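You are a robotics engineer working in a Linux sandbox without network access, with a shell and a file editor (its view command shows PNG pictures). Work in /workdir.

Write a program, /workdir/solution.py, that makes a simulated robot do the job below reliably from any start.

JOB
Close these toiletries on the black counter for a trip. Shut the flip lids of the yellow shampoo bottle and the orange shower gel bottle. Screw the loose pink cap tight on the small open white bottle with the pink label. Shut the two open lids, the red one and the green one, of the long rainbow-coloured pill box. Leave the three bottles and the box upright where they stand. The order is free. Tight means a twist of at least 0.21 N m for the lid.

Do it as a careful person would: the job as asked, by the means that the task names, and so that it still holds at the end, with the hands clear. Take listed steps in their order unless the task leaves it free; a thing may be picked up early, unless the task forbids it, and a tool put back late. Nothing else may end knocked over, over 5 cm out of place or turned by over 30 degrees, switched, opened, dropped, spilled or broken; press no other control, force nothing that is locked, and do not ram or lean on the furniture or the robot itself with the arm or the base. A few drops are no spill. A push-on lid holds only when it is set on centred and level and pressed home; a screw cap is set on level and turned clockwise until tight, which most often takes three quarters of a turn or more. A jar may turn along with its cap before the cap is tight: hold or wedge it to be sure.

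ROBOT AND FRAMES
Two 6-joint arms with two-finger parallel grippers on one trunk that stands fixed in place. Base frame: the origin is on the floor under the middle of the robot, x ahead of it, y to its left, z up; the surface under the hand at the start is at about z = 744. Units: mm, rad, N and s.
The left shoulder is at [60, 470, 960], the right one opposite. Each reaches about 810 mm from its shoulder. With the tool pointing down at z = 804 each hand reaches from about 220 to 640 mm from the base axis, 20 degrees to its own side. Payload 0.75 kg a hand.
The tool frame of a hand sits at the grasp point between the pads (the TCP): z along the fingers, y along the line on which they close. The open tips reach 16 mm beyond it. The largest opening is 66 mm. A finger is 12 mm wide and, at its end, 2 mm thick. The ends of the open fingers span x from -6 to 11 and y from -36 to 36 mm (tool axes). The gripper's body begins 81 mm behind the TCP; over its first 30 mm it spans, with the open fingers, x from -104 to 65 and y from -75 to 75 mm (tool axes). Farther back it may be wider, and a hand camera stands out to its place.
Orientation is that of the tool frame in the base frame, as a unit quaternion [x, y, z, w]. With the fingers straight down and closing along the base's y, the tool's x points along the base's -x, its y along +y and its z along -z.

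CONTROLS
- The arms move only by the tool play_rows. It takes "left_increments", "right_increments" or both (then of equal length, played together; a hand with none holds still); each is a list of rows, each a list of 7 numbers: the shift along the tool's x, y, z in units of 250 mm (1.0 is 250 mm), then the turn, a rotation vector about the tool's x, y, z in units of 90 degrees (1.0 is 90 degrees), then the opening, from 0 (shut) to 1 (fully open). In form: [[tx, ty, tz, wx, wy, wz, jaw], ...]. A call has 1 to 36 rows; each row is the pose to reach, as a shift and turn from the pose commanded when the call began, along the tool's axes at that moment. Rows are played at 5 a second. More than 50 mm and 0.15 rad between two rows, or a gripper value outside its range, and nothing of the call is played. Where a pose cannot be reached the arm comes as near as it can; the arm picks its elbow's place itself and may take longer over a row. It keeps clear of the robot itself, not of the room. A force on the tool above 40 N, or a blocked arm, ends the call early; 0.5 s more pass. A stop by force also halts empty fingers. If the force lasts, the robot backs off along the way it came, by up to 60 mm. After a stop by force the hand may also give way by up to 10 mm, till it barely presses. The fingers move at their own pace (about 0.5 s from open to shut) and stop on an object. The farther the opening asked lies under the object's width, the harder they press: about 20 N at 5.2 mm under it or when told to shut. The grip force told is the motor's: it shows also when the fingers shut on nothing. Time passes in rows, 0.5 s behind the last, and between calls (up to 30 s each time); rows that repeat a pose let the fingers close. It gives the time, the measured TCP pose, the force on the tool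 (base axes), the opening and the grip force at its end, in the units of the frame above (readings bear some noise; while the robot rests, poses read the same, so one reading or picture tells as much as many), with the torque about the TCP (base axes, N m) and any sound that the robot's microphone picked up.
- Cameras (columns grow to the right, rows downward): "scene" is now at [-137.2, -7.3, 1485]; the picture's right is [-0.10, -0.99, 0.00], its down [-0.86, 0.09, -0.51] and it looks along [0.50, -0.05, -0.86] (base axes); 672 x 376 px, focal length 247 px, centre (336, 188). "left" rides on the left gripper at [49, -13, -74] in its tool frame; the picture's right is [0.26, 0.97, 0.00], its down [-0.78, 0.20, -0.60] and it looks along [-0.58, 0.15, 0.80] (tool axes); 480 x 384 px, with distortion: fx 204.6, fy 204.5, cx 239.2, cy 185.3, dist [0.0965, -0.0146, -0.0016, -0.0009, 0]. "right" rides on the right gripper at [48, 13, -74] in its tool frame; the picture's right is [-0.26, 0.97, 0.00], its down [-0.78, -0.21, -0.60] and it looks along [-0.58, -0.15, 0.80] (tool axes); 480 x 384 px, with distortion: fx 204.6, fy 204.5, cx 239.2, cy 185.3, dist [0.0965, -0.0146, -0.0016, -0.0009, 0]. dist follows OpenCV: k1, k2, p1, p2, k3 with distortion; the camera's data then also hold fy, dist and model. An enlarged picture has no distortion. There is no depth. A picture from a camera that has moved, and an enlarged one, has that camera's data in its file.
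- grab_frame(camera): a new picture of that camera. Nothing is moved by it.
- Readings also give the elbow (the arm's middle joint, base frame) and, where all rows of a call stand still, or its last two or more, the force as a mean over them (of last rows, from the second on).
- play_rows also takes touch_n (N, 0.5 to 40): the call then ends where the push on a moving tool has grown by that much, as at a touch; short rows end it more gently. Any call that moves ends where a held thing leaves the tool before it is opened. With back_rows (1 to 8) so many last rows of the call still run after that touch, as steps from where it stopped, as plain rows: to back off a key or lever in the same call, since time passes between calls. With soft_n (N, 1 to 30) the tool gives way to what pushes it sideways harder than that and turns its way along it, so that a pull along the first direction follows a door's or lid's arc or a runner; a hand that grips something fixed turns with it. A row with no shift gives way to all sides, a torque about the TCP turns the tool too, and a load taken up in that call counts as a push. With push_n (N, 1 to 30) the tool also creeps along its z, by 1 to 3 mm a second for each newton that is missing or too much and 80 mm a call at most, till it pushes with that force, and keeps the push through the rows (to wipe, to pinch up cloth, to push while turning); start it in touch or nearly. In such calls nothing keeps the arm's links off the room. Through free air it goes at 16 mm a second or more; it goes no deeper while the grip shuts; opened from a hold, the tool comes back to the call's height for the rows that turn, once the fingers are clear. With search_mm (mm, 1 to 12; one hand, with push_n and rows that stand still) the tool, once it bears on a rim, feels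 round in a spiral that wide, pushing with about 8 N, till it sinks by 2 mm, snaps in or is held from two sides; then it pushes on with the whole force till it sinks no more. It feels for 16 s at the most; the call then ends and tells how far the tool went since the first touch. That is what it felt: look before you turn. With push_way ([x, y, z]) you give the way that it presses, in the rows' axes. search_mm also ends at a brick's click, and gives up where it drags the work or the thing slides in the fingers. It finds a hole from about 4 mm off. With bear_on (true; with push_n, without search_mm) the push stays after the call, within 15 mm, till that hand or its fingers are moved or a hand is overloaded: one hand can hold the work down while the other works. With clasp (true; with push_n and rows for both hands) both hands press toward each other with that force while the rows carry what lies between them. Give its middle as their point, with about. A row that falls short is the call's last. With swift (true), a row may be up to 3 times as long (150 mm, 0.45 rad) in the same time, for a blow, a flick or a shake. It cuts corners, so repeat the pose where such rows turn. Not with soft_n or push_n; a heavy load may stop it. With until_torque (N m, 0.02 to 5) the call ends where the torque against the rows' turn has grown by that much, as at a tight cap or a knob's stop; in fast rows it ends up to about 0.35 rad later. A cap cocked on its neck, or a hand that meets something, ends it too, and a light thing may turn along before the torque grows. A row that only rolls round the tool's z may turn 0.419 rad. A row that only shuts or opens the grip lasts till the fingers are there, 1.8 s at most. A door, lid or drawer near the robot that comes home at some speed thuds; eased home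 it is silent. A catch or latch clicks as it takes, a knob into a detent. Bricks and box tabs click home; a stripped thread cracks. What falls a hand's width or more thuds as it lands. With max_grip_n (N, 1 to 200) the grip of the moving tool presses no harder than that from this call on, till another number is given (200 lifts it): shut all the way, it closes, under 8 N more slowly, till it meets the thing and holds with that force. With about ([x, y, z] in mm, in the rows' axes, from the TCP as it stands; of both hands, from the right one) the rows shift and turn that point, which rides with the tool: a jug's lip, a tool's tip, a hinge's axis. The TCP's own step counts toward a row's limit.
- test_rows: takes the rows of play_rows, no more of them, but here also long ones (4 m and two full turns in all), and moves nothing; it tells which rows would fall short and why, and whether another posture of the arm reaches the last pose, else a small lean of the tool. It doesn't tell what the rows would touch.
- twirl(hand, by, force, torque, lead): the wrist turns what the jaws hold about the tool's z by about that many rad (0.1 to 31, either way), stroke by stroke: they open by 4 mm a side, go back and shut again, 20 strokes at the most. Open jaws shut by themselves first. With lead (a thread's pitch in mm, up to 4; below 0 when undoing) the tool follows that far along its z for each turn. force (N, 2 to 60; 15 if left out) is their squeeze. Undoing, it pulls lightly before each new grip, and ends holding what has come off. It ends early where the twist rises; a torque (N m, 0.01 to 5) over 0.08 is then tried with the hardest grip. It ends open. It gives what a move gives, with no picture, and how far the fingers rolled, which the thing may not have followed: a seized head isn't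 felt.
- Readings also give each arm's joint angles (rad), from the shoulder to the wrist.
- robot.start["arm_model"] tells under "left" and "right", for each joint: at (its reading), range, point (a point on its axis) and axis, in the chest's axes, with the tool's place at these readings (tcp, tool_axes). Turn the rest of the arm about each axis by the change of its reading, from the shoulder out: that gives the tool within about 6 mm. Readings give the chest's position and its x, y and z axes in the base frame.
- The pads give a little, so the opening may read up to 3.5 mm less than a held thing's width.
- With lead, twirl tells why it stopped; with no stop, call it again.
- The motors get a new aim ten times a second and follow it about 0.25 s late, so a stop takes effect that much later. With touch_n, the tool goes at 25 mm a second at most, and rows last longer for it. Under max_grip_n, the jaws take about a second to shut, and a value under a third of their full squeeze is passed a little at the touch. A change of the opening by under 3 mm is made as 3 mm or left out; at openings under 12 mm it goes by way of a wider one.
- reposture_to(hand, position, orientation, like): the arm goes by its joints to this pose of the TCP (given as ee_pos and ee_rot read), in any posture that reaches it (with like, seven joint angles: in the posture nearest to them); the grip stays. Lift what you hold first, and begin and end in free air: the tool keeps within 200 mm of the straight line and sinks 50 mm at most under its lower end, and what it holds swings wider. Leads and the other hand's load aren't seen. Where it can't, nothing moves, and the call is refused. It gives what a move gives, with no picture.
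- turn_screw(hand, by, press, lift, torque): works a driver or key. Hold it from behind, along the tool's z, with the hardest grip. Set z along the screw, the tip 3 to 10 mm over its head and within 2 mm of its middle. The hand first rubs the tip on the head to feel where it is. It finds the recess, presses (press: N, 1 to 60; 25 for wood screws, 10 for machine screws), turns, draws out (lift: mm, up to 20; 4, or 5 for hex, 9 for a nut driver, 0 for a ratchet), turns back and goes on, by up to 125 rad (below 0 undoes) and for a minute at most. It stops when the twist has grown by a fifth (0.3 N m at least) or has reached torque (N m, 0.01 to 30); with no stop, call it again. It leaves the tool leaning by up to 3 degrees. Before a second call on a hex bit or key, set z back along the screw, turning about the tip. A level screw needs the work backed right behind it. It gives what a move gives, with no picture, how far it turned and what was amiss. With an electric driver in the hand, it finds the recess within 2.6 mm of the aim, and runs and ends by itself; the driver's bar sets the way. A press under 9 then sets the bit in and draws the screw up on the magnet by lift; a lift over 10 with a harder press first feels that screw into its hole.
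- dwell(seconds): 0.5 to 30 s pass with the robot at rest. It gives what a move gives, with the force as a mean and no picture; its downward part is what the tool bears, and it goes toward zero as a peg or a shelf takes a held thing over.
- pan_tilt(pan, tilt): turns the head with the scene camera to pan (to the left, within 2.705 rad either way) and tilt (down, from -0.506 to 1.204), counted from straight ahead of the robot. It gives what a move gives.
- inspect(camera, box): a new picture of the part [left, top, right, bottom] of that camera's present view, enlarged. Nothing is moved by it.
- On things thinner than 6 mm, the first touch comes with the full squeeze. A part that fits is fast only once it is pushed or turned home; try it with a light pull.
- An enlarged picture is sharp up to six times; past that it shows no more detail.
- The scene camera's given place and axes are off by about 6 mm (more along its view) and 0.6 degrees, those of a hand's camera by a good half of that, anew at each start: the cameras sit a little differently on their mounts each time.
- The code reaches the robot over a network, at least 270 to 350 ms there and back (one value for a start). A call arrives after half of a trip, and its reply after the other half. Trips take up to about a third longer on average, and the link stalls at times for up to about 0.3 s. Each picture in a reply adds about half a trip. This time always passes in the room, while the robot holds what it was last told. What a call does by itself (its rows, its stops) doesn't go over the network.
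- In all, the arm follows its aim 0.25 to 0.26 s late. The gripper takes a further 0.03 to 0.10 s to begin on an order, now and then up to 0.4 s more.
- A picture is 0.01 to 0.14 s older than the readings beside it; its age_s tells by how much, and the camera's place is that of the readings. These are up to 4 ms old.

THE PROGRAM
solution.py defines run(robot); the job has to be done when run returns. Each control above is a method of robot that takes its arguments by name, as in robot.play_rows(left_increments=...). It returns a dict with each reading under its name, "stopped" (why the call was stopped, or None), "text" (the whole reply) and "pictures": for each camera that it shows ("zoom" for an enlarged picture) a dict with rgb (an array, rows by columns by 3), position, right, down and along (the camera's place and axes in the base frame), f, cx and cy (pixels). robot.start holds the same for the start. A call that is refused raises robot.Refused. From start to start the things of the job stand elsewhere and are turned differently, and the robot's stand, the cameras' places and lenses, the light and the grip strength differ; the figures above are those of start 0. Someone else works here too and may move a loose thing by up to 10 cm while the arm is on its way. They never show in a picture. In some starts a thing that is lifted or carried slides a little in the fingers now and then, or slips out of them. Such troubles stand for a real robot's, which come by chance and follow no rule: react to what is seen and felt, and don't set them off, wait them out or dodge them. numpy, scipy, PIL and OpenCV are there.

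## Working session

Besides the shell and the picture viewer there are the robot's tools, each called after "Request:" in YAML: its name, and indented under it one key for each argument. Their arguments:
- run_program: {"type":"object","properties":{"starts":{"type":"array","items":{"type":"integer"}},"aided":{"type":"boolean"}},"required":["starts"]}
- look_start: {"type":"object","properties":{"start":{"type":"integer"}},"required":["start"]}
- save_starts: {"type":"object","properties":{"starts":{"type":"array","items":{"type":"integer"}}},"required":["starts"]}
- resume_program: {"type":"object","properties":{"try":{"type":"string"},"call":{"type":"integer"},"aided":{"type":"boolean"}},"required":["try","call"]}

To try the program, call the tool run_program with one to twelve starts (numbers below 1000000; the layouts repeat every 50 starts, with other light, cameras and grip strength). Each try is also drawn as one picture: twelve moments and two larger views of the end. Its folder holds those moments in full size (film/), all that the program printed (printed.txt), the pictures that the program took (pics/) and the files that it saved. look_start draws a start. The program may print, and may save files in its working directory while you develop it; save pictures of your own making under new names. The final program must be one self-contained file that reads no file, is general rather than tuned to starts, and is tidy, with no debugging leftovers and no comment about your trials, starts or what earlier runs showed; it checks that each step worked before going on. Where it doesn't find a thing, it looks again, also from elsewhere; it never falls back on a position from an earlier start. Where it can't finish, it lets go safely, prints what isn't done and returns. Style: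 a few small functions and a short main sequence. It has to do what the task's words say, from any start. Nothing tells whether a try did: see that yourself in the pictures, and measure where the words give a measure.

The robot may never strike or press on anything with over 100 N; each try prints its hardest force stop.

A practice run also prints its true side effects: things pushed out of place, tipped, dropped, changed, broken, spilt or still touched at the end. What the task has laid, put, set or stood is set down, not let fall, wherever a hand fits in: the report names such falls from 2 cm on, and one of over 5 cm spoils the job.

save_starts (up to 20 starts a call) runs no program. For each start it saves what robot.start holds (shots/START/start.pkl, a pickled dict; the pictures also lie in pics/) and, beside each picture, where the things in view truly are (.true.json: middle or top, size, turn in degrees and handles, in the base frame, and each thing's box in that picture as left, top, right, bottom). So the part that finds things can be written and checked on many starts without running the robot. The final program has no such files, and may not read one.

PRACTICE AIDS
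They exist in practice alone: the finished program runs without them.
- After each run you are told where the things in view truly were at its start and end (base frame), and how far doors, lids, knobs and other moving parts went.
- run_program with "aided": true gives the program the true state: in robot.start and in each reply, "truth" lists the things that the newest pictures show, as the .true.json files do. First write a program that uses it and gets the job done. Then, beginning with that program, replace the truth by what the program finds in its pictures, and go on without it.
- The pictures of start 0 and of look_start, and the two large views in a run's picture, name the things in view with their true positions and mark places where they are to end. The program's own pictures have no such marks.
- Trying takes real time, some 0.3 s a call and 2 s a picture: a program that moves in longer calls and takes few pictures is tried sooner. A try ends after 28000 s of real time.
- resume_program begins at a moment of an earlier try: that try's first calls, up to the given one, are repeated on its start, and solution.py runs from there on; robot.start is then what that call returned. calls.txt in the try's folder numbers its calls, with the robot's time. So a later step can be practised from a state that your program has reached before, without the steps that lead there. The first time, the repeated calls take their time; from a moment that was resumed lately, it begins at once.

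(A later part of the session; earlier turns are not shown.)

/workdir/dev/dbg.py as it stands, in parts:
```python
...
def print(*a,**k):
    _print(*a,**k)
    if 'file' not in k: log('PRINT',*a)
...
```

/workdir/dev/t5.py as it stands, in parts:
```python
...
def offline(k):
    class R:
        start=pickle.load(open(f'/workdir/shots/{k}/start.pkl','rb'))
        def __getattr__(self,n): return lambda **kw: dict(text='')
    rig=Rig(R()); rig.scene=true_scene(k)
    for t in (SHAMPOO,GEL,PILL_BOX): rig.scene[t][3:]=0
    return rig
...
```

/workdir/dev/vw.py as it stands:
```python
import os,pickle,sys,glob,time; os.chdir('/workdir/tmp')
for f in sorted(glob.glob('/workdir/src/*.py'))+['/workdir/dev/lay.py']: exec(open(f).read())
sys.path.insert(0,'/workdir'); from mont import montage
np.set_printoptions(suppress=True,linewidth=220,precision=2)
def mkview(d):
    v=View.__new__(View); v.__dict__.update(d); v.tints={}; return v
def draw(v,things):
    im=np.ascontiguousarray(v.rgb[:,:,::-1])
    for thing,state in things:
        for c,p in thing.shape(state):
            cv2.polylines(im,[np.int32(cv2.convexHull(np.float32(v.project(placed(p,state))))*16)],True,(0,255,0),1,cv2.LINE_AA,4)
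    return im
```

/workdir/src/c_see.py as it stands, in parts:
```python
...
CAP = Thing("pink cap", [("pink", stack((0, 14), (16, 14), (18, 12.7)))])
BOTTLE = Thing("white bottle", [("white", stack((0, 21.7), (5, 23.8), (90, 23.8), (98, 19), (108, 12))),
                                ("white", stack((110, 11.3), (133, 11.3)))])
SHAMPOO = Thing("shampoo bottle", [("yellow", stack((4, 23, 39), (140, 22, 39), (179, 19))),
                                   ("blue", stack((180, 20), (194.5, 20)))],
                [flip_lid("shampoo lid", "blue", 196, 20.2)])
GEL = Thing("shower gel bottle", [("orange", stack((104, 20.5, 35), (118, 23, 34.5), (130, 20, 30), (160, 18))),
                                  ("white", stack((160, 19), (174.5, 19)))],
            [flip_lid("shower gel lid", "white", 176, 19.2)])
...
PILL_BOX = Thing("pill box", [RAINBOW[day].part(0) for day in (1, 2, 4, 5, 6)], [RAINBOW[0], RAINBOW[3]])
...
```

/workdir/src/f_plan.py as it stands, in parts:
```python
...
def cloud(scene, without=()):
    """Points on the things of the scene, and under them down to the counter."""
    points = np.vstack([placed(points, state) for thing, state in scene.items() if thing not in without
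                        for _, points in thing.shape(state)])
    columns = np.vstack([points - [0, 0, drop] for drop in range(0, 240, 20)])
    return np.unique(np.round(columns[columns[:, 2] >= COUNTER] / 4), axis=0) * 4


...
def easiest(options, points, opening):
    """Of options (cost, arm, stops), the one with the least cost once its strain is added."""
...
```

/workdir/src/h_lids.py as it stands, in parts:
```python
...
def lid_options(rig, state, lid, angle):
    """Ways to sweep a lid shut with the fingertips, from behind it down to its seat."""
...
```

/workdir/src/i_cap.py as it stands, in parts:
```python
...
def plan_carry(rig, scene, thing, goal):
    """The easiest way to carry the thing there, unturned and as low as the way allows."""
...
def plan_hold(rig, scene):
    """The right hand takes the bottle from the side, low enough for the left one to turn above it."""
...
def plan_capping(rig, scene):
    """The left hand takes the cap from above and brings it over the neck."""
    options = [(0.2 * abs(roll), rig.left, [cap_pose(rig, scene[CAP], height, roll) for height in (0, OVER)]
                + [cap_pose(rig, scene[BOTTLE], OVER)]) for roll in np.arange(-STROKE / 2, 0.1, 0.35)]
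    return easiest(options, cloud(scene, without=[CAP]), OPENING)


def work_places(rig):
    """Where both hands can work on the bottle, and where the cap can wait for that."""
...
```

```bash
cd /workdir; nproc; cat > dev/t8.py <<'E'
__name__='x'; exec(open('/workdir/dev/t5.py').read())
import multiprocessing as mp
def apart(scene):
    ts=list(scene)
    cl={t:cloud({t:scene[t]})[:,:2] for t in ts}
    cl={t:np.unique(c,axis=0) for t,c in cl.items()}
    for a,b in itertools.combinations(ts,2):
        if np.linalg.norm(cl[a][:,None]-cl[b],axis=2).min()<14: return False
    return all(c[:,0].min()>205 for c in cl.values())
def rand_scene(seed,moved):
    r=np.random.default_rng(seed)
    while True:
        C=np.array([r.choice([290,340,340,390]),r.choice([40,90,90,140])],float)
        s={SHAMPOO:np.array([*(C+[110,200]),0,0.87]),GEL:np.array([*(C+[90,-260]),0,0.87]),
           PILL_BOX:np.array([*(C+[r.uniform(-75,50),r.uniform(-300,-100)]),r.uniform(-np.pi,np.pi),1.4,1.4]),
           BOTTLE:np.array([*(C+[r.uniform(-30,175),r.uniform(-170,110)]),0.]),CAP:np.array([*C,0.])}
        if moved:
            t=list(s)[r.integers(5)]; a=r.uniform(0,7); s[t][:2]+=r.uniform(40,100)*np.array([np.cos(a),np.sin(a)])
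        if apart(s): return s
def one(seed):
    rig=offline(seed%20); rig.scene=rand_scene(seed,seed>=1000); bad=[]; costs=[]
    s0={t.name.split()[0]:v[:3].round(1).tolist() for t,v in rig.scene.items()}
    for t in (SHAMPOO,GEL,PILL_BOX):
        for i,lid in enumerate(t.lids):
            st=rig.scene[t]; c=easiest(lid_options(rig,st,lid,st[3+i]),cloud(rig.scene,without=[t]),0)[0]; costs.append(c); st[3+i]=0
    home=rig.scene[BOTTLE]
    try:
        spot,wait=work_places(rig)
        costs.append(plan_carry(rig,rig.scene,CAP,wait)[0]); rig.scene[CAP]=wait
        costs.append(plan_carry(rig,rig.scene,BOTTLE,spot)[0]); rig.scene[BOTTLE]=spot
        costs+=[plan_hold(rig,rig.scene)[0],plan_capping(rig,rig.scene)[0]]; rig.scene.pop(CAP)
        costs.append(plan_carry(rig,rig.scene,BOTTLE,home)[0])
    except Trouble as e: costs.append(np.inf)
    return seed,np.array(costs),s0
a,b=map(int,sys.argv[1:3])
import os
def work(part):
    for seed in part:
        seed,c,s0=one(seed)
        print(seed,'BAD' if not np.isfinite(c).all() else 'HARD' if c.max()>10 else 'ok',c.round(1),s0 if c.max()>10 else '',flush=True)
N=int(sys.argv[3])
ps=[mp.Process(target=work,args=(range(a+i,b,N),)) for i in range(N)]
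[p.start() for p in ps]; [p.join() for p in ps]
E
export OMP_NUM_THREADS=1 OPENBLAS_NUM_THREADS=1; time timeout 550 python3 dev/t8.py 0 60 $(nproc) > tmp/t8.txt; cut -d' ' -f2 tmp/t8.txt | sort | uniq -c; grep -v " ok " tmp/t8.txt
```

```text
2
      4 BAD
      3 HARD
     13 ok
4 HARD [ 3.   5.4  6.2  4.4  3.8  1.6 15.2  1.3  1.6] {'shampoo': [450.0, 340.0, 0.0], 'shower': [430.0, -120.0, 0.0], 'pill': [328.9, 35.2, -2.6], 'white': [434.5, 75.4, 0.0], 'pink': [340.0, 140.0, 0.0]}
5 BAD [3.  5.4 inf 7.3 4.5 1.4 1.1 0.6 1.4] {'shampoo': [450.0, 340.0, 0.0], 'shower': [430.0, -120.0, 0.0], 'pill': [366.0, -56.9, -1.3], 'white': [321.1, 77.3, 0.0], 'pink': [340.0, 140.0, 0.0]}
7 BAD [4.5 5.8 inf 6.3 inf] {'shampoo': [500.0, 290.0, 0.0], 'shower': [480.0, -170.0, 0.0], 'pill': [427.2, -54.9, -1.7], 'white': [421.5, 164.6, 0.0], 'pink': [390.0, 90.0, 0.0]}
10 HARD [ 4.   6.   6.5  4.8  1.3  2.  12.6  1.   2. ] {'shampoo': [500.0, 340.0, 0.0], 'shower': [480.0, -120.0, 0.0], 'pill': [341.0, 5.7, -2.2], 'white': [465.1, 8.1, 0.0], 'pink': [390.0, 140.0, 0.0]}
11 BAD [2.9 2.3 6.  2.6 inf] {'shampoo': [400.0, 240.0, 0.0], 'shower': [380.0, -220.0, 0.0], 'pill': [277.4, -139.7, -3.0], 'white': [290.3, 129.9, 0.0], 'pink': [290.0, 40.0, 0.0]}
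13 HARD [ 4.   6.  10.4  7.6 12.   1.1  4.7  8.3  1.1] {'shampoo': [500.0, 340.0, 0.0], 'shower': [480.0, -120.0, 0.0], 'pill': [421.9, 2.2, -1.5], 'white': [375.8, 235.0, 0.0], 'pink': [390.0, 140.0, 0.0]}
17 BAD [2.9 2.3 inf 3.2 8.6 2.  1.7 2.6 2. ] {'shampoo': [400.0, 240.0, 0.0], 'shower': [380.0, -220.0, 0.0], 'pill': [339.7, -93.5, -2.9], 'white': [376.3, 40.6, 0.0], 'pink': [290.0, 40.0, 0.0]}
real	9m10.006s
user	0m0.259s
sys	0m0.053s
```

Request:
run_program:
  starts: [20,21,22,23,24,25,26,27,28,29]

```text
start 20: the program ran to its end; ended at 568 s after 389 calls; force stops 0; side effects: none; picture: runs/025_start20/film.png
truly, at the start (base frame, mm): junior shampoo bottle flip lid middle [460.0, 340.0, 958.0], turned to 50.0 degrees (shut 0.0, open 150.0); shower gel bottle flip lid middle [440.0, -120.0, 938.0], turned to 50.0 degrees (shut 0.0, open 150.0); polish remover bottle middle [429.0, 40.0, 810.0], turned -155.0 degrees; flip middle [327.0, 40.0, 789.0], turned to 80.0 degrees (shut 0.0, open 125.0); flip middle [352.0, -34.0, 789.0], turned to 80.0 degrees (shut 0.0, open 125.0); shower gel bottle middle [430.0, -120.0, 832.0], turned -90.0 degrees; flip middle [326.0, -16.0, 768.0], turned to -0.0 degrees (shut 0.0, open 125.0); flip middle [342.0, -65.0, 768.0], turned to -0.0 degrees (shut 0.0, open 125.0); flip middle [318.0, 9.0, 768.0], turned to -0.0 degrees (shut 0.0, open 125.0); flip middle [350.0, -90.0, 768.0], turned to -0.0 degrees (shut 0.0, open 125.0); lid middle [340.0, 140.0, 753.0], turned -90.0 degrees; flip middle [359.0, -114.0, 768.0], turned to -0.0 degrees (shut 0.0, open 125.0); junior shampoo bottle middle [450.0, 340.0, 841.0], turned -90.0 degrees; pill box middle [335.0, -40.0, 755.0],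 turned -72.0 degrees; tumbler middle [590.0, 110.0, 790.0], turned -90.0 degrees; funnel middle [600.0, 270.0, 783.0], turned 70.0 degrees
truly, at the end (base frame, mm): junior shampoo bottle flip lid middle [450.0, 340.0, 944.0], turned to -0.0 degrees (shut 0.0, open 150.0); shower gel bottle flip lid middle [430.0, -120.0, 924.0], turned to -0.0 degrees (shut 0.0, open 150.0); polish remover bottle middle [430.0, 38.0, 810.0], turned -156.0 degrees; flip middle [311.0, 31.0, 768.0], turned to -0.0 degrees (shut 0.0, open 125.0); flip middle [336.0, -43.0, 768.0], turned to -0.0 degrees (shut 0.0, open 125.0); junior shampoo bottle middle [450.0, 340.0, 841.0], turned -90.0 degrees; spare pump head middle [572.0, 499.0, 895.0], slid to -0.0 (shut 0.0, open 11.0); shower gel bottle middle [430.0, -120.0, 832.0], turned -90.0 degrees; flip middle [360.0, -117.0, 768.0], turned to -0.0 degrees (shut 0.0, open 125.0); spare pump middle [580.0, 500.0, 813.0], turned -82.0 degrees; lid middle [430.0, 38.0, 872.0], turned 156.0 degrees; flip middle [352.0, -92.0, 768.0], turned to -0.0 degrees (shut 0.0, open 125.0)
truly, parts that move: junior shampoo bottle flip lid turns from 0 (shut) to 150 (open) degrees: 50 at the start, -0 to 50 on the way, -0 at the end; shower gel bottle flip lid turns from 0 (shut) to 150 (open) degrees: 50 at the start, -0 to 50 on the way, -0 at the end; flip turns from 0 (shut) to 125 (open) degrees: 80 at the start, -0 to 80 on the way, -0 at the end; flip turns from 0 (shut) to 125 (open) degrees: 80 at the start, 80 to 80 on the way, 80 at the end; flip turns from 0 (shut) to 125 (open) degrees: -0 at the start, -0 to -0 on the way, -0 at the end; flip turns from 0 (shut) to 125 (open) degrees: -0 at the start, -0 to -0 on the way, -0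 at the end; flip turns from 0 (shut) to 125 (open) degrees: -0 at the start, -0 to -0 on the way, -0 at the end; flip turns from 0 (shut) to 125 (open) degrees: -0 at the start, -0 to -0 on the way, -0 at the end
Everything is shut.

start 21: the program ran to its end; ended at 610 s after 384 calls; force stops 0; side effects: none; picture: runs/025_start21/film.png
truly, at the start (base frame, mm): junior shampoo bottle flip lid middle [510.0, 290.0, 958.0], turned to 50.0 degrees (shut 0.0, open 150.0); shower gel bottle flip lid middle [490.0, -170.0, 938.0], turned to 50.0 degrees (shut 0.0, open 150.0); polish remover bottle middle [466.0, 20.0, 810.0], turned 54.0 degrees; flip middle [374.0, -174.0, 789.0], turned to 80.0 degrees (shut 0.0, open 125.0); flip middle [353.0, -99.0, 789.0], turned to 80.0 degrees (shut 0.0, open 125.0); shower gel bottle middle [480.0, -170.0, 832.0], turned -90.0 degrees; flip middle [385.0, -144.0, 768.0], turned to -0.0 degrees (shut 0.0, open 125.0); flip middle [378.0, -119.0, 768.0], turned to -0.0 degrees (shut 0.0, open 125.0); flip middle [364.0, -69.0, 768.0], turned to -0.0 degrees (shut 0.0, open 125.0); flip middle [357.0, -44.0, 768.0], turned to -0.0 degrees (shut 0.0, open 125.0); pill box middle [370.0, -94.0, 755.0], turned 106.0 degrees; flip middle [349.0, -19.0, 768.0], turned to -0.0 degrees (shut 0.0, open 125.0); spare pump head middle [622.0, 449.0, 895.0], slid to -0.0 (shut 0.0, open 11.0); lid middle [390.0, 90.0, 753.0], turned -90.0 degrees; spare pump middle [630.0, 450.0, 813.0], turned -82.0 degrees
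truly, at the end (base frame, mm): junior shampoo bottle flip lid middle [500.0, 290.0, 944.0], turned to -0.0 degrees (shut 0.0, open 150.0); shower gel bottle flip lid middle [480.0, -170.0, 924.0], turned to -0.0 degrees (shut 0.0, open 150.0); polish remover bottle middle [466.0, 18.0, 810.0], turned 54.0 degrees; flip middle [400.0, -163.0, 768.0], turned to -0.0 degrees (shut 0.0, open 125.0); flip middle [377.0, -88.0, 768.0], turned to -0.0 degrees (shut 0.0, open 125.0); junior shampoo bottle middle [500.0, 290.0, 841.0], turned -90.0 degrees; shower gel bottle middle [480.0, -170.0, 832.0], turned -90.0 degrees; flip middle [392.0, -138.0, 768.0], turned to -0.0 degrees (shut 0.0, open 125.0); flip middle [385.0, -113.0, 768.0], turned to -0.0 degrees (shut 0.0, open 125.0); spare pump head middle [622.0, 449.0, 895.0], slid to -0.0 (shut 0.0, open 11.0)
truly, parts that move: junior shampoo bottle flip lid turns from 0 (shut) to 150 (open) degrees: 50 at the start, -0 to 50 on the way, -0 at the end; shower gel bottle flip lid turns from 0 (shut) to 150 (open) degrees: 50 at the start, -0 to 50 on the way, -0 at the end; flip turns from 0 (shut) to 125 (open) degrees: 80 at the start, -0 to 80 on the way, -0 at the end; flip turns from 0 (shut) to 125 (open) degrees: 80 at the start, 80 to 80 on the way, 80 at the end; flip turns from 0 (shut) to 125 (open) degrees: -0 at the start, -0 to -0 on the way, -0 at the end; flip turns from 0 (shut) to 125 (open) degrees: -0 at the start, -0 to -0 on the way, -0 at the end; flip turns from 0 (shut) to 125 (open) degrees: -0 at the start, -0 to -0 on the way, -0 at the end; flip turns from 0 (shut) to 125 (open) degrees: -0 at the start, -0 to -0 on the way, -0 at the end
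Everything is shut.

start 22: the program ran to its end; ended at 625 s after 402 calls; force stops 0; side effects: none; picture: runs/025_start22/film.png
truly, at the start (base frame, mm): junior shampoo bottle flip lid middle [410.0, 290.0, 958.0], turned to 50.0 degrees (shut 0.0, open 150.0); shower gel bottle flip lid middle [390.0, -170.0, 938.0], turned to 50.0 degrees (shut 0.0, open 150.0); polish remover bottle middle [382.0, 152.0, 810.0], turned 157.0 degrees; flip middle [384.0, -89.0, 789.0], turned to 80.0 degrees (shut 0.0, open 125.0); flip middle [306.0, -93.0, 789.0], turned to 80.0 degrees (shut 0.0, open 125.0); shower gel bottle middle [380.0, -170.0, 832.0], turned -90.0 degrees; flip middle [253.0, -77.0, 768.0], turned to -0.0 degrees (shut 0.0, open 125.0); flip middle [279.0, -75.0, 768.0], turned to -0.0 degrees (shut 0.0, open 125.0); flip middle [227.0, -78.0, 768.0], turned to -0.0 degrees (shut 0.0, open 125.0); flip middle [331.0, -73.0, 768.0], turned to -0.0 degrees (shut 0.0, open 125.0); flip middle [357.0, -72.0, 768.0], turned to -0.0 degrees (shut 0.0, open 125.0); pill box middle [305.0, -75.0, 755.0], turned -177.0 degrees; lid middle [290.0, 90.0, 753.0], turned -90.0 degrees; spare pump head middle [522.0, 449.0, 895.0], slid to -0.0 (shut 0.0, open 11.0); sponge middle [530.0, -140.0, 760.0]; soap pump head middle [504.0, 939.0, 755.0], slid to -0.0 (shut 0.0, open 11.0)
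truly, at the end (base frame, mm): junior shampoo bottle flip lid middle [400.0, 290.0, 944.0], turned to -0.0 degrees (shut 0.0, open 150.0); shower gel bottle flip lid middle [380.0, -170.0, 924.0], turned to -0.0 degrees (shut 0.0, open 150.0); polish remover bottle middle [380.0, 152.0, 810.0], turned 159.0 degrees; flip middle [384.0, -70.0, 768.0], turned to -0.0 degrees (shut 0.0, open 125.0); flip middle [306.0, -74.0, 768.0], turned to -0.0 degrees (shut 0.0, open 125.0); junior shampoo bottle middle [400.0, 290.0, 841.0], turned -90.0 degrees; lid middle [380.0, 152.0, 872.0], turned 151.0 degrees; spare pump head middle [522.0, 449.0, 895.0], slid to -0.0 (shut 0.0, open 11.0); shower gel bottle middle [380.0, -170.0, 832.0], turned -90.0 degrees; spare pump middle [530.0, 450.0, 813.0], turned -82.0 degrees; clear spare bottle middle [530.0, 450.0, 805.0], turned -82.0 degrees; flip middle [228.0, -77.0, 768.0], turned to -0.0 degrees (shut 0.0, open 125.0); flip middle [254.0, -76.0, 768.0], turned to -0.0 degrees (shut 0.0, open 125.0); flip middle [280.0, -75.0, 768.0], turned to -0.0 degrees (shut 0.0, open 125.0); blue refill cap middle [640.0, 350.0, 910.0], turned -98.0 degrees; flip middle [332.0, -72.0, 768.0], turned to -0.0 degrees (shut 0.0, open 125.0)
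truly, parts that move: junior shampoo bottle flip lid turns from 0 (shut) to 150 (open) degrees: 50 at the start, -0 to 50 on the way, -0 at the end; shower gel bottle flip lid turns from 0 (shut) to 150 (open) degrees: 50 at the start, -0 to 50 on the way, -0 at the end; flip turns from 0 (shut) to 125 (open) degrees: 80 at the start, 0 to 80 on the way, -0 at the end; flip turns from 0 (shut) to 125 (open) degrees: 80 at the start, -0 to 80 on the way, -0 at the end; flip turns from 0 (shut) to 125 (open) degrees: -0 at the start, -0 to -0 on the way, -0 at the end; flip turns from 0 (shut) to 125 (open) degrees: -0 at the start, -0 to -0 on the way, -0 at the end; flip turns from 0 (shut) to 125 (open) degrees: -0 at the start, -0 to -0 on the way, -0 at the end; flip turns from 0 (shut) to 125 (open) degrees: -0 at the start, -0 to -0 on the way, -0 at the end
Everything is shut.

start 23: the program ran to its end; ended at 607 s after 409 calls; force stops 0; side effects: none; picture: runs/025_start23/film.png
truly, at the start (base frame, mm): junior shampoo bottle flip lid middle [460.0, 290.0, 958.0], turned to 50.0 degrees (shut 0.0, open 150.0); shower gel bottle flip lid middle [440.0, -170.0, 938.0], turned to 50.0 degrees (shut 0.0, open 150.0); polish remover bottle middle [470.0, -69.0, 810.0], turned 45.0 degrees; flip middle [269.0, -270.0, 789.0], turned to 80.0 degrees (shut 0.0, open 125.0); flip middle [276.0, -192.0, 789.0], turned to 80.0 degrees (shut 0.0, open 125.0); lid middle [340.0, 90.0, 753.0], turned -90.0 degrees; shower gel bottle middle [430.0, -170.0, 832.0], turned -90.0 degrees; flip middle [292.0, -220.0, 768.0], turned to -0.0 degrees (shut 0.0, open 125.0); flip middle [290.0, -246.0, 768.0], turned to -0.0 degrees (shut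 0.0, open 125.0); flip middle [297.0, -168.0, 768.0], turned to -0.0 degrees (shut 0.0, open 125.0); flip middle [300.0, -142.0, 768.0], turned to -0.0 degrees (shut 0.0, open 125.0); flip middle [302.0, -116.0, 768.0], turned to -0.0 degrees (shut 0.0, open 125.0); junior shampoo bottle middle [450.0, 290.0, 841.0], turned -90.0 degrees; pill box middle [294.0, -194.0, 755.0], turned 84.0 degrees; tumbler middle [590.0, 60.0, 790.0], turned -90.0 degrees
truly, at the end (base frame, mm): junior shampoo bottle flip lid middle [450.0, 290.0, 944.0], turned to -0.0 degrees (shut 0.0, open 150.0); shower gel bottle flip lid middle [430.0, -170.0, 924.0], turned to -0.0 degrees (shut 0.0, open 150.0); polish remover bottle middle [473.0, -68.0, 810.0], turned 36.0 degrees; flip middle [291.0, -269.0, 768.0], turned to -0.0 degrees (shut 0.0, open 125.0); flip middle [298.0, -192.0, 768.0], turned to -0.0 degrees (shut 0.0, open 125.0); junior shampoo bottle middle [450.0, 290.0, 841.0], turned -90.0 degrees; flip middle [293.0, -243.0, 768.0], turned to -0.0 degrees (shut 0.0, open 125.0); flip middle [295.0, -218.0, 768.0], turned to -0.0 degrees (shut 0.0, open 125.0); shower gel bottle middle [430.0, -170.0, 832.0], turned -90.0 degrees; flip middle [300.0, -166.0, 768.0], turned to -0.0 degrees (shut 0.0, open 125.0); pill box middle [297.0, -192.0, 755.0], turned 85.0 degrees; spare pump head middle [572.0, 449.0, 895.0], slid to -0.0 (shut 0.0, open 11.0); flip middle [303.0, -140.0, 768.0], turned to -0.0 degrees (shut 0.0, open 125.0); flip middle [305.0, -114.0, 768.0], turned to -0.0 degrees (shut 0.0, open 125.0); spare pump middle [580.0, 450.0, 813.0], turned -82.0 degrees; lid middle [473.0, -68.0, 872.0], turned 140.0 degrees
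truly, parts that move: junior shampoo bottle flip lid turns from 0 (shut) to 150 (open) degrees: 50 at the start, -0 to 50 on the way, -0 at the end; shower gel bottle flip lid turns from 0 (shut) to 150 (open) degrees: 50 at the start, -0 to 50 on the way, -0 at the end; flip turns from 0 (shut) to 125 (open) degrees: 80 at the start, -0 to 80 on the way, -0 at the end; flip turns from 0 (shut) to 125 (open) degrees: 80 at the start, 80 to 80 on the way, 80 at the end; flip turns from 0 (shut) to 125 (open) degrees: -0 at the start, -0 to -0 on the way, -0 at the end; flip turns from 0 (shut) to 125 (open) degrees: -0 at the start, -0 to -0 on the way, -0 at the end; flip turns from 0 (shut) to 125 (open) degrees: -0 at the start, -0 to -0 on the way, -0 at the end; flip turns from 0 (shut) to 125 (open) degrees: -0 at the start, -0 to -0 on the way, -0 at the end
Everything is shut.

start 24: the program ran to its end; ended at 853 s after 628 calls; force stops 0; side effects: nail remover tipped; nail remover was pushed out of place; picture: runs/025_start24/film.png
truly, at the start (base frame, mm): junior shampoo bottle flip lid middle [460.0, 240.0, 958.0], turned to 50.0 degrees (shut 0.0, open 150.0); shower gel bottle flip lid middle [440.0, -220.0, 938.0], turned to 50.0 degrees (shut 0.0, open 150.0); polish remover bottle middle [474.0, -110.0, 810.0], turned 41.0 degrees; flip middle [258.0, -64.0, 789.0], turned to 80.0 degrees (shut 0.0, open 125.0); flip middle [335.0, -80.0, 789.0], turned to 80.0 degrees (shut 0.0, open 125.0); shower gel bottle middle [430.0, -220.0, 832.0], turned -90.0 degrees; flip middle [305.0, -93.0, 768.0], turned to -0.0 degrees (shut 0.0, open 125.0); flip middle [280.0, -87.0, 768.0], turned to -0.0 degrees (shut 0.0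, open 125.0); flip middle [356.0, -103.0, 768.0], turned to -0.0 degrees (shut 0.0, open 125.0); flip middle [382.0, -109.0, 768.0], turned to -0.0 degrees (shut 0.0, open 125.0); flip middle [407.0, -114.0, 768.0], turned to -0.0 degrees (shut 0.0, open 125.0); pill box middle [331.0, -97.0, 755.0], turned -12.0 degrees; spare pump head middle [572.0, 399.0, 895.0], slid to -0.0 (shut 0.0, open 11.0); spare pump middle [580.0, 400.0, 813.0], turned -82.0 degrees; soap pump head middle [554.0, 890.0, 755.0], slid to -0.0 (shut 0.0, open 11.0); lid middle [340.0, 40.0, 753.0], turned -90.0 degrees
truly, at the end (base frame, mm): junior shampoo bottle flip lid middle [449.0, 240.0, 944.0], turned to -0.0 degrees (shut 0.0, open 150.0); shower gel bottle flip lid middle [430.0, -220.0, 924.0], turned to -0.0 degrees (shut 0.0, open 150.0); flip middle [257.0, -78.0, 768.0], turned to -0.0 degrees (shut 0.0, open 125.0); flip middle [334.0, -94.0, 768.0], turned to -0.0 degrees (shut 0.0, open 125.0); junior shampoo bottle middle [450.0, 240.0, 841.0], turned -90.0 degrees; shower gel bottle middle [430.0, -220.0, 832.0], turned -90.0 degrees; spare pump head middle [572.0, 399.0, 895.0], slid to -0.0 (shut 0.0, open 11.0); spare pump middle [580.0, 400.0, 813.0], turned -82.0 degrees; flip middle [308.0, -89.0, 768.0], turned to -0.0 degrees (shut 0.0, open 125.0); flip middle [283.0, -83.0, 768.0], turned to -0.0 degrees (shut 0.0, open 125.0); flip middle [359.0, -99.0, 768.0], turned to -0.0 degrees (shut 0.0, open 125.0); flip middle [384.0, -105.0, 768.0], turned to -0.0 degrees (shut 0.0, open 125.0); pill box middle [334.0, -93.0, 755.0], turned -12.0 degrees; flip middle [410.0, -110.0, 768.0], turned to -0.0 degrees (shut 0.0, open 125.0)
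truly, parts that move: junior shampoo bottle flip lid turns from 0 (shut) to 150 (open) degrees: 50 at the start, -0 to 50 on the way, -0 at the end; shower gel bottle flip lid turns from 0 (shut) to 150 (open) degrees: 50 at the start, -0 to 50 on the way, -0 at the end; flip turns from 0 (shut) to 125 (open) degrees: 80 at the start, -0 to 80 on the way, -0 at the end; flip turns from 0 (shut) to 125 (open) degrees: 80 at the start, 80 to 80 on the way, 80 at the end; flip turns from 0 (shut) to 125 (open) degrees: -0 at the start, -0 to -0 on the way, -0 at the end; flip turns from 0 (shut) to 125 (open) degrees: -0 at the start, -0 to -0 on the way, -0 at the end; flip turns from 0 (shut) to 125 (open) degrees: -0 at the start, -0 to -0 on the way, -0 at the end; flip turns from 0 (shut) to 125 (open) degrees: -0 at the start, -0 to -0 on the way, -0 at the end
Starting the step over: the left hand does not hold the white bottle.
Starting the step over: the white bottle is not in sight.
Starting the step over: the white bottle is not in sight.
Starting the step over: the white bottle is not in sight.
Not done: stand the white bottle where it was.

start 25: the program ran to its end; ended at 573 s after 391 calls; force stops 0; side effects: none; picture: runs/025_start25/film.png
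truly, at the start (base frame, mm): junior shampoo bottle flip lid middle [460.0, 340.0, 958.0], turned to 50.0 degrees (shut 0.0, open 150.0); shower gel bottle flip lid middle [440.0, -120.0, 938.0], turned to 50.0 degrees (shut 0.0, open 150.0); polish remover bottle middle [478.0, 238.0, 810.0], turned -161.0 degrees; flip middle [296.0, -14.0, 789.0], turned to 80.0 degrees (shut 0.0, open 125.0); flip middle [370.0, 12.0, 789.0], turned to 80.0 degrees (shut 0.0, open 125.0); shower gel bottle middle [430.0, -120.0, 832.0], turned -90.0 degrees; flip middle [327.0, -23.0, 768.0], turned to -0.0 degrees (shut 0.0, open 125.0); flip middle [352.0, -15.0, 768.0], turned to -0.0 degrees (shut 0.0, open 125.0); flip middle [401.0, 3.0, 768.0], turned to -0.0 degrees (shut 0.0, open 125.0); pill box middle [376.0, -5.0, 755.0], turned 19.0 degrees; flip middle [425.0, 11.0, 768.0], turned to -0.0 degrees (shut 0.0, open 125.0); flip middle [450.0, 20.0, 768.0], turned to -0.0 degrees (shut 0.0, open 125.0); lid middle [340.0, 140.0, 753.0], turned -90.0 degrees; spare pump head middle [572.0, 499.0, 895.0], slid to -0.0 (shut 0.0, open 11.0); sponge middle [580.0, -90.0, 760.0]
truly, at the end (base frame, mm): junior shampoo bottle flip lid middle [450.0, 340.0, 944.0], turned to -0.0 degrees (shut 0.0, open 150.0); shower gel bottle flip lid middle [430.0, -120.0, 924.0], turned to -0.0 degrees (shut 0.0, open 150.0); polish remover bottle middle [480.0, 238.0, 810.0], turned -168.0 degrees; flip middle [306.0, -31.0, 768.0], turned to -0.0 degrees (shut 0.0, open 125.0); flip middle [380.0, -5.0, 768.0], turned to -0.0 degrees (shut 0.0, open 125.0); junior shampoo bottle middle [450.0, 340.0, 841.0], turned -90.0 degrees; lid middle [480.0, 238.0, 872.0], turned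 154.0 degrees; spare pump head middle [572.0, 499.0, 895.0], slid to -0.0 (shut 0.0, open 11.0); shower gel bottle middle [430.0, -120.0, 832.0], turned -90.0 degrees; spare pump middle [580.0, 500.0, 813.0], turned -82.0 degrees
truly, parts that move: junior shampoo bottle flip lid turns from 0 (shut) to 150 (open) degrees: 50 at the start, -0 to 50 on the way, -0 at the end; shower gel bottle flip lid turns from 0 (shut) to 150 (open) degrees: 50 at the start, -0 to 50 on the way, -0 at the end; flip turns from 0 (shut) to 125 (open) degrees: 80 at the start, -0 to 80 on the way, -0 at the end; flip turns from 0 (shut) to 125 (open) degrees: 80 at the start, 80 to 80 on the way, 80 at the end; flip turns from 0 (shut) to 125 (open) degrees: -0 at the start, -0 to -0 on the way, -0 at the end; flip turns from 0 (shut) to 125 (open) degrees: -0 at the start, -0 to -0 on the way, -0 at the end; flip turns from 0 (shut) to 125 (open) degrees: -0 at the start, -0 to -0 on the way, -0 at the end; flip turns from 0 (shut) to 125 (open) degrees: -0 at the start, -0 to -0 on the way, -0 at the end
Everything is shut.

start 26: the program ran to its end; ended at 632 s after 418 calls; force stops 0; side effects: none; picture: runs/025_start26/film.png
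truly, at the start (base frame, mm): junior shampoo bottle flip lid middle [510.0, 290.0, 958.0], turned to 50.0 degrees (shut 0.0, open 150.0); shower gel bottle flip lid middle [490.0, -170.0, 938.0], turned to 50.0 degrees (shut 0.0, open 150.0); polish remover bottle middle [463.0, 0.0, 810.0], turned -90.0 degrees; flip middle [358.0, -170.0, 789.0], turned to 80.0 degrees (shut 0.0, open 125.0); flip middle [354.0, -92.0, 789.0], turned to 80.0 degrees (shut 0.0, open 125.0); shower gel bottle middle [480.0, -170.0, 832.0], turned -90.0 degrees; flip middle [375.0, -143.0, 768.0], turned to -0.0 degrees (shut 0.0, open 125.0); flip middle [374.0, -117.0, 768.0], turned to -0.0 degrees (shut 0.0, open 125.0); flip middle [372.0, -65.0, 768.0], turned to -0.0 degrees (shut 0.0, open 125.0); flip middle [370.0, -39.0, 768.0], turned to -0.0 degrees (shut 0.0, open 125.0); pill box middle [372.0, -91.0, 755.0], turned 93.0 degrees; flip middle [369.0, -13.0, 768.0], turned to -0.0 degrees (shut 0.0, open 125.0); spare pump head middle [622.0, 449.0, 895.0], slid to -0.0 (shut 0.0, open 11.0); lid middle [390.0, 90.0, 753.0], turned -90.0 degrees; spare pump middle [630.0, 450.0, 813.0], turned -82.0 degrees
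truly, at the end (base frame, mm): junior shampoo bottle flip lid middle [500.0, 290.0, 944.0], turned to -0.0 degrees (shut 0.0, open 150.0); shower gel bottle flip lid middle [480.0, -170.0, 924.0], turned to -0.0 degrees (shut 0.0, open 150.0); polish remover bottle middle [465.0, -2.0, 810.0], turned -93.0 degrees; flip middle [379.0, -167.0, 768.0], turned to -0.0 degrees (shut 0.0, open 125.0); flip middle [375.0, -89.0, 768.0], turned to -0.0 degrees (shut 0.0, open 125.0); junior shampoo bottle middle [500.0, 290.0, 841.0], turned -90.0 degrees; shower gel bottle middle [480.0, -170.0, 832.0], turned -90.0 degrees; flip middle [378.0, -141.0, 768.0], turned to -0.0 degrees (shut 0.0, open 125.0); spare pump head middle [622.0, 449.0, 895.0], slid to -0.0 (shut 0.0, open 11.0); flip middle [376.0, -115.0, 768.0], turned to -0.0 degrees (shut 0.0, open 125.0)
truly, parts that move: junior shampoo bottle flip lid turns from 0 (shut) to 150 (open) degrees: 50 at the start, -0 to 50 on the way, -0 at the end; shower gel bottle flip lid turns from 0 (shut) to 150 (open) degrees: 50 at the start, -0 to 50 on the way, -0 at the end; flip turns from 0 (shut) to 125 (open) degrees: 80 at the start, -0 to 80 on the way, -0 at the end; flip turns from 0 (shut) to 125 (open) degrees: 80 at the start, 80 to 80 on the way, 80 at the end; flip turns from 0 (shut) to 125 (open) degrees: -0 at the start, -0 to -0 on the way, -0 at the end; flip turns from 0 (shut) to 125 (open) degrees: -0 at the start, -0 to -0 on the way, -0 at the end; flip turns from 0 (shut) to 125 (open) degrees: -0 at the start, -0 to -0 on the way, -0 at the end; flip turns from 0 (shut) to 125 (open) degrees: -0 at the start, -0 to -0 on the way, -0 at the end
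Everything is shut.

start 27: the program ran to its end; ended at 819 s after 531 calls; force stops 0; side effects: none; picture: runs/025_start27/film.png
truly, at the start (base frame, mm): junior shampoo bottle flip lid middle [460.0, 340.0, 958.0], turned to 50.0 degrees (shut 0.0, open 150.0); shower gel bottle flip lid middle [440.0, -120.0, 938.0], turned to 50.0 degrees (shut 0.0, open 150.0); polish remover bottle middle [484.0, 208.0, 810.0], turned -58.0 degrees; flip middle [331.0, 21.0, 789.0], turned to 80.0 degrees (shut 0.0, open 125.0); flip middle [407.0, 2.0, 789.0], turned to 80.0 degrees (shut 0.0, open 125.0); shower gel bottle middle [430.0, -120.0, 832.0], turned -90.0 degrees; flip middle [352.0, -4.0, 768.0], turned to -0.0 degrees (shut 0.0, open 125.0); flip middle [378.0, -10.0, 768.0], turned to -0.0 degrees (shut 0.0, open 125.0); flip middle [428.0, -22.0, 768.0], turned to -0.0 degrees (shut 0.0, open 125.0); pill box middle [403.0, -15.0, 755.0], turned -14.0 degrees; flip middle [453.0, -28.0, 768.0], turned to -0.0 degrees (shut 0.0, open 125.0); flip middle [479.0, -35.0, 768.0], turned to -0.0 degrees (shut 0.0, open 125.0); lid middle [340.0, 140.0, 753.0], turned -90.0 degrees; spare pump head middle [572.0, 499.0, 895.0], slid to -0.0 (shut 0.0, open 11.0)
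truly, at the end (base frame, mm): junior shampoo bottle flip lid middle [450.0, 340.0, 944.0], turned to -0.0 degrees (shut 0.0, open 150.0); shower gel bottle flip lid middle [430.0, -120.0, 924.0], turned to -0.0 degrees (shut 0.0, open 150.0); polish remover bottle middle [486.0, 208.0, 810.0], turned -63.0 degrees; flip middle [333.0, -9.0, 768.0], turned to -0.0 degrees (shut 0.0, open 125.0); flip middle [409.0, -26.0, 768.0], turned to -0.0 degrees (shut 0.0, open 125.0); junior shampoo bottle middle [450.0, 340.0, 841.0], turned -90.0 degrees; lid middle [486.0, 208.0, 872.0], turned 148.0 degrees; spare pump head middle [572.0, 499.0, 895.0], slid to -0.0 (shut 0.0, open 11.0); shower gel bottle middle [430.0, -120.0, 832.0], turned -90.0 degrees; spare pump middle [580.0, 500.0, 813.0], turned -82.0 degrees
truly, parts that move: junior shampoo bottle flip lid turns from 0 (shut) to 150 (open) degrees: 50 at the start, -0 to 50 on the way, -0 at the end; shower gel bottle flip lid turns from 0 (shut) to 150 (open) degrees: 50 at the start, -0 to 50 on the way, -0 at the end; flip turns from 0 (shut) to 125 (open) degrees: 80 at the start, -0 to 80 on the way, -0 at the end; flip turns from 0 (shut) to 125 (open) degrees: 80 at the start, 80 to 80 on the way, 80 at the end; flip turns from 0 (shut) to 125 (open) degrees: -0 at the start, -0 to -0 on the way, -0 at the end; flip turns from 0 (shut) to 125 (open) degrees: -0 at the start, -0 to -0 on the way, -0 at the end; flip turns from 0 (shut) to 125 (open) degrees: -0 at the start, -0 to -0 on the way, -0 at the end; flip turns from 0 (shut) to 125 (open) degrees: -0 at the start, -0 to -0 on the way, -0 at the end
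Starting the step over: the pink cap has slid in the fingers.
Everything is shut.

start 28: the program ran to its end; ended at 603 s after 387 calls; force stops 0; side effects: none; picture: runs/025_start28/film.png
truly, at the start (base frame, mm): junior shampoo bottle flip lid middle [460.0, 290.0, 958.0], turned to 50.0 degrees (shut 0.0, open 150.0); shower gel bottle flip lid middle [440.0, -170.0, 938.0], turned to 50.0 degrees (shut 0.0, open 150.0); polish remover bottle middle [401.0, -50.0, 810.0], turned -90.0 degrees; flip middle [301.0, -169.0, 789.0], turned to 80.0 degrees (shut 0.0, open 125.0); flip middle [287.0, -92.0, 789.0], turned to 80.0 degrees (shut 0.0, open 125.0); shower gel bottle middle [430.0, -170.0, 832.0], turned -90.0 degrees; flip middle [315.0, -140.0, 768.0], turned to -0.0 degrees (shut 0.0, open 125.0); flip middle [292.0, -12.0, 768.0], turned to -0.0 degrees (shut 0.0, open 125.0); lid middle [340.0, 90.0, 753.0], turned -90.0 degrees; flip middle [310.0, -114.0, 768.0], turned to -0.0 degrees (shut 0.0, open 125.0); flip middle [297.0, -38.0, 768.0], turned to -0.0 degrees (shut 0.0, open 125.0); flip middle [301.0, -63.0, 768.0], turned to -0.0 degrees (shut 0.0, open 125.0); pill box middle [305.0, -89.0, 755.0], turned 100.0 degrees; junior shampoo bottle middle [450.0, 290.0, 841.0], turned -90.0 degrees; sponge middle [580.0, -140.0, 760.0]; scrubbing brush middle [627.0, -250.0, 786.0], turned 5.0 degrees
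truly, at the end (base frame, mm): junior shampoo bottle flip lid middle [450.0, 290.0, 944.0], turned to -0.0 degrees (shut 0.0, open 150.0); shower gel bottle flip lid middle [430.0, -170.0, 924.0], turned to -0.0 degrees (shut 0.0, open 150.0); polish remover bottle middle [402.0, -52.0, 810.0], turned -93.0 degrees; flip middle [325.0, -161.0, 768.0], turned to -0.0 degrees (shut 0.0, open 125.0); flip middle [310.0, -85.0, 768.0], turned to -0.0 degrees (shut 0.0, open 125.0); junior shampoo bottle middle [450.0, 290.0, 841.0], turned -90.0 degrees; shower gel bottle middle [430.0, -170.0, 832.0], turned -90.0 degrees; spare pump head middle [572.0, 449.0, 895.0], slid to -0.0 (shut 0.0, open 11.0); flip middle [320.0, -136.0, 768.0], turned to -0.0 degrees (shut 0.0, open 125.0); spare pump middle [580.0, 450.0, 813.0], turned -82.0 degrees; lid middle [402.0, -52.0, 872.0], turned 153.0 degrees; flip middle [315.0, -110.0, 768.0], turned to -0.0 degrees (shut 0.0, open 125.0)
truly, parts that move: junior shampoo bottle flip lid turns from 0 (shut) to 150 (open) degrees: 50 at the start, -0 to 50 on the way, -0 at the end; shower gel bottle flip lid turns from 0 (shut) to 150 (open) degrees: 50 at the start, -0 to 50 on the way, -0 at the end; flip turns from 0 (shut) to 125 (open) degrees: 80 at the start, -0 to 80 on the way, -0 at the end; flip turns from 0 (shut) to 125 (open) degrees: 80 at the start, 80 to 80 on the way, 80 at the end; flip turns from 0 (shut) to 125 (open) degrees: -0 at the start, -0 to -0 on the way, -0 at the end; flip turns from 0 (shut) to 125 (open) degrees: -0 at the start, -0 to -0 on the way, -0 at the end; flip turns from 0 (shut) to 125 (open) degrees: -0 at the start, -0 to -0 on the way, -0 at the end; flip turns from 0 (shut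) to 125 (open) degrees: -0 at the start, -0 to -0 on the way, -0 at the end
Everything is shut.

start 29: the program ran to its end; ended at 626 s after 408 calls; force stops 0; side effects: none; picture: runs/025_start29/film.png
truly, at the start (base frame, mm): junior shampoo bottle flip lid middle [510.0, 290.0, 958.0], turned to 50.0 degrees (shut 0.0, open 150.0); shower gel bottle flip lid middle [490.0, -170.0, 938.0], turned to 50.0 degrees (shut 0.0, open 150.0); polish remover bottle middle [553.0, 76.0, 810.0], turned -15.0 degrees; flip middle [519.0, -107.0, 789.0], turned to 80.0 degrees (shut 0.0, open 125.0); flip middle [451.0, -71.0, 789.0], turned to 80.0 degrees (shut 0.0, open 125.0); shower gel bottle middle [480.0, -170.0, 832.0], turned -90.0 degrees; flip middle [391.0, -18.0, 768.0], turned to -0.0 degrees (shut 0.0, open 125.0); flip middle [414.0, -30.0, 768.0], turned to -0.0 degrees (shut 0.0, open 125.0); flip middle [436.0, -42.0, 768.0], turned to -0.0 degrees (shut 0.0, open 125.0); flip middle [482.0, -66.0, 768.0], turned to -0.0 degrees (shut 0.0, open 125.0); pill box middle [459.0, -55.0, 755.0], turned 152.0 degrees; flip middle [505.0, -79.0, 768.0], turned to -0.0 degrees (shut 0.0, open 125.0); lid middle [390.0, 90.0, 753.0], turned -90.0 degrees; spare pump head middle [622.0, 449.0, 895.0], slid to -0.0 (shut 0.0, open 11.0)
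truly, at the end (base frame, mm): junior shampoo bottle flip lid middle [500.0, 290.0, 944.0], turned to -0.0 degrees (shut 0.0, open 150.0); shower gel bottle flip lid middle [480.0, -170.0, 924.0], turned to -0.0 degrees (shut 0.0, open 150.0); polish remover bottle middle [554.0, 74.0, 810.0], turned -13.0 degrees; flip middle [520.0, -107.0, 789.0], turned to 80.1 degrees (shut 0.0, open 125.0); flip middle [460.0, -54.0, 768.0], turned to -0.0 degrees (shut 0.0, open 125.0); junior shampoo bottle middle [500.0, 290.0, 841.0], turned -90.0 degrees; shower gel bottle middle [480.0, -170.0, 832.0], turned -90.0 degrees; spare pump head middle [622.0, 449.0, 895.0], slid to -0.0 (shut 0.0, open 11.0)
truly, parts that move: junior shampoo bottle flip lid turns from 0 (shut) to 150 (open) degrees: 50 at the start, -0 to 50 on the way, -0 at the end; shower gel bottle flip lid turns from 0 (shut) to 150 (open) degrees: 50 at the start, -0 to 50 on the way, -0 at the end; flip turns from 0 (shut) to 125 (open) degrees: 80 at the start, 80 to 80.1 on the way, 80.1 at the end; flip turns from 0 (shut) to 125 (open) degrees: 80 at the start, -0 to 80 on the way, -0 at the end; flip turns from 0 (shut) to 125 (open) degrees: -0 at the start, -0 to -0 on the way, -0 at the end; flip turns from 0 (shut) to 125 (open) degrees: -0 at the start, -0 to -0 on the way, -0 at the end; flip turns from 0 (shut) to 125 (open) degrees: -0 at the start, -0 to -0 on the way, -0 at the end; flip turns from 0 (shut) to 125 (open) degrees: -0 at the start, -0 to -0 on the way, -0 at the end
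Starting the step over: there is no way to reach the red pill box lid.
Starting the step over: there is no way to reach the red pill box lid.
Starting the step over: there is no way to reach the red pill box lid.
Starting the step over: there is no way to reach the red pill box lid.
Not done: shut the red pill box lid.
```

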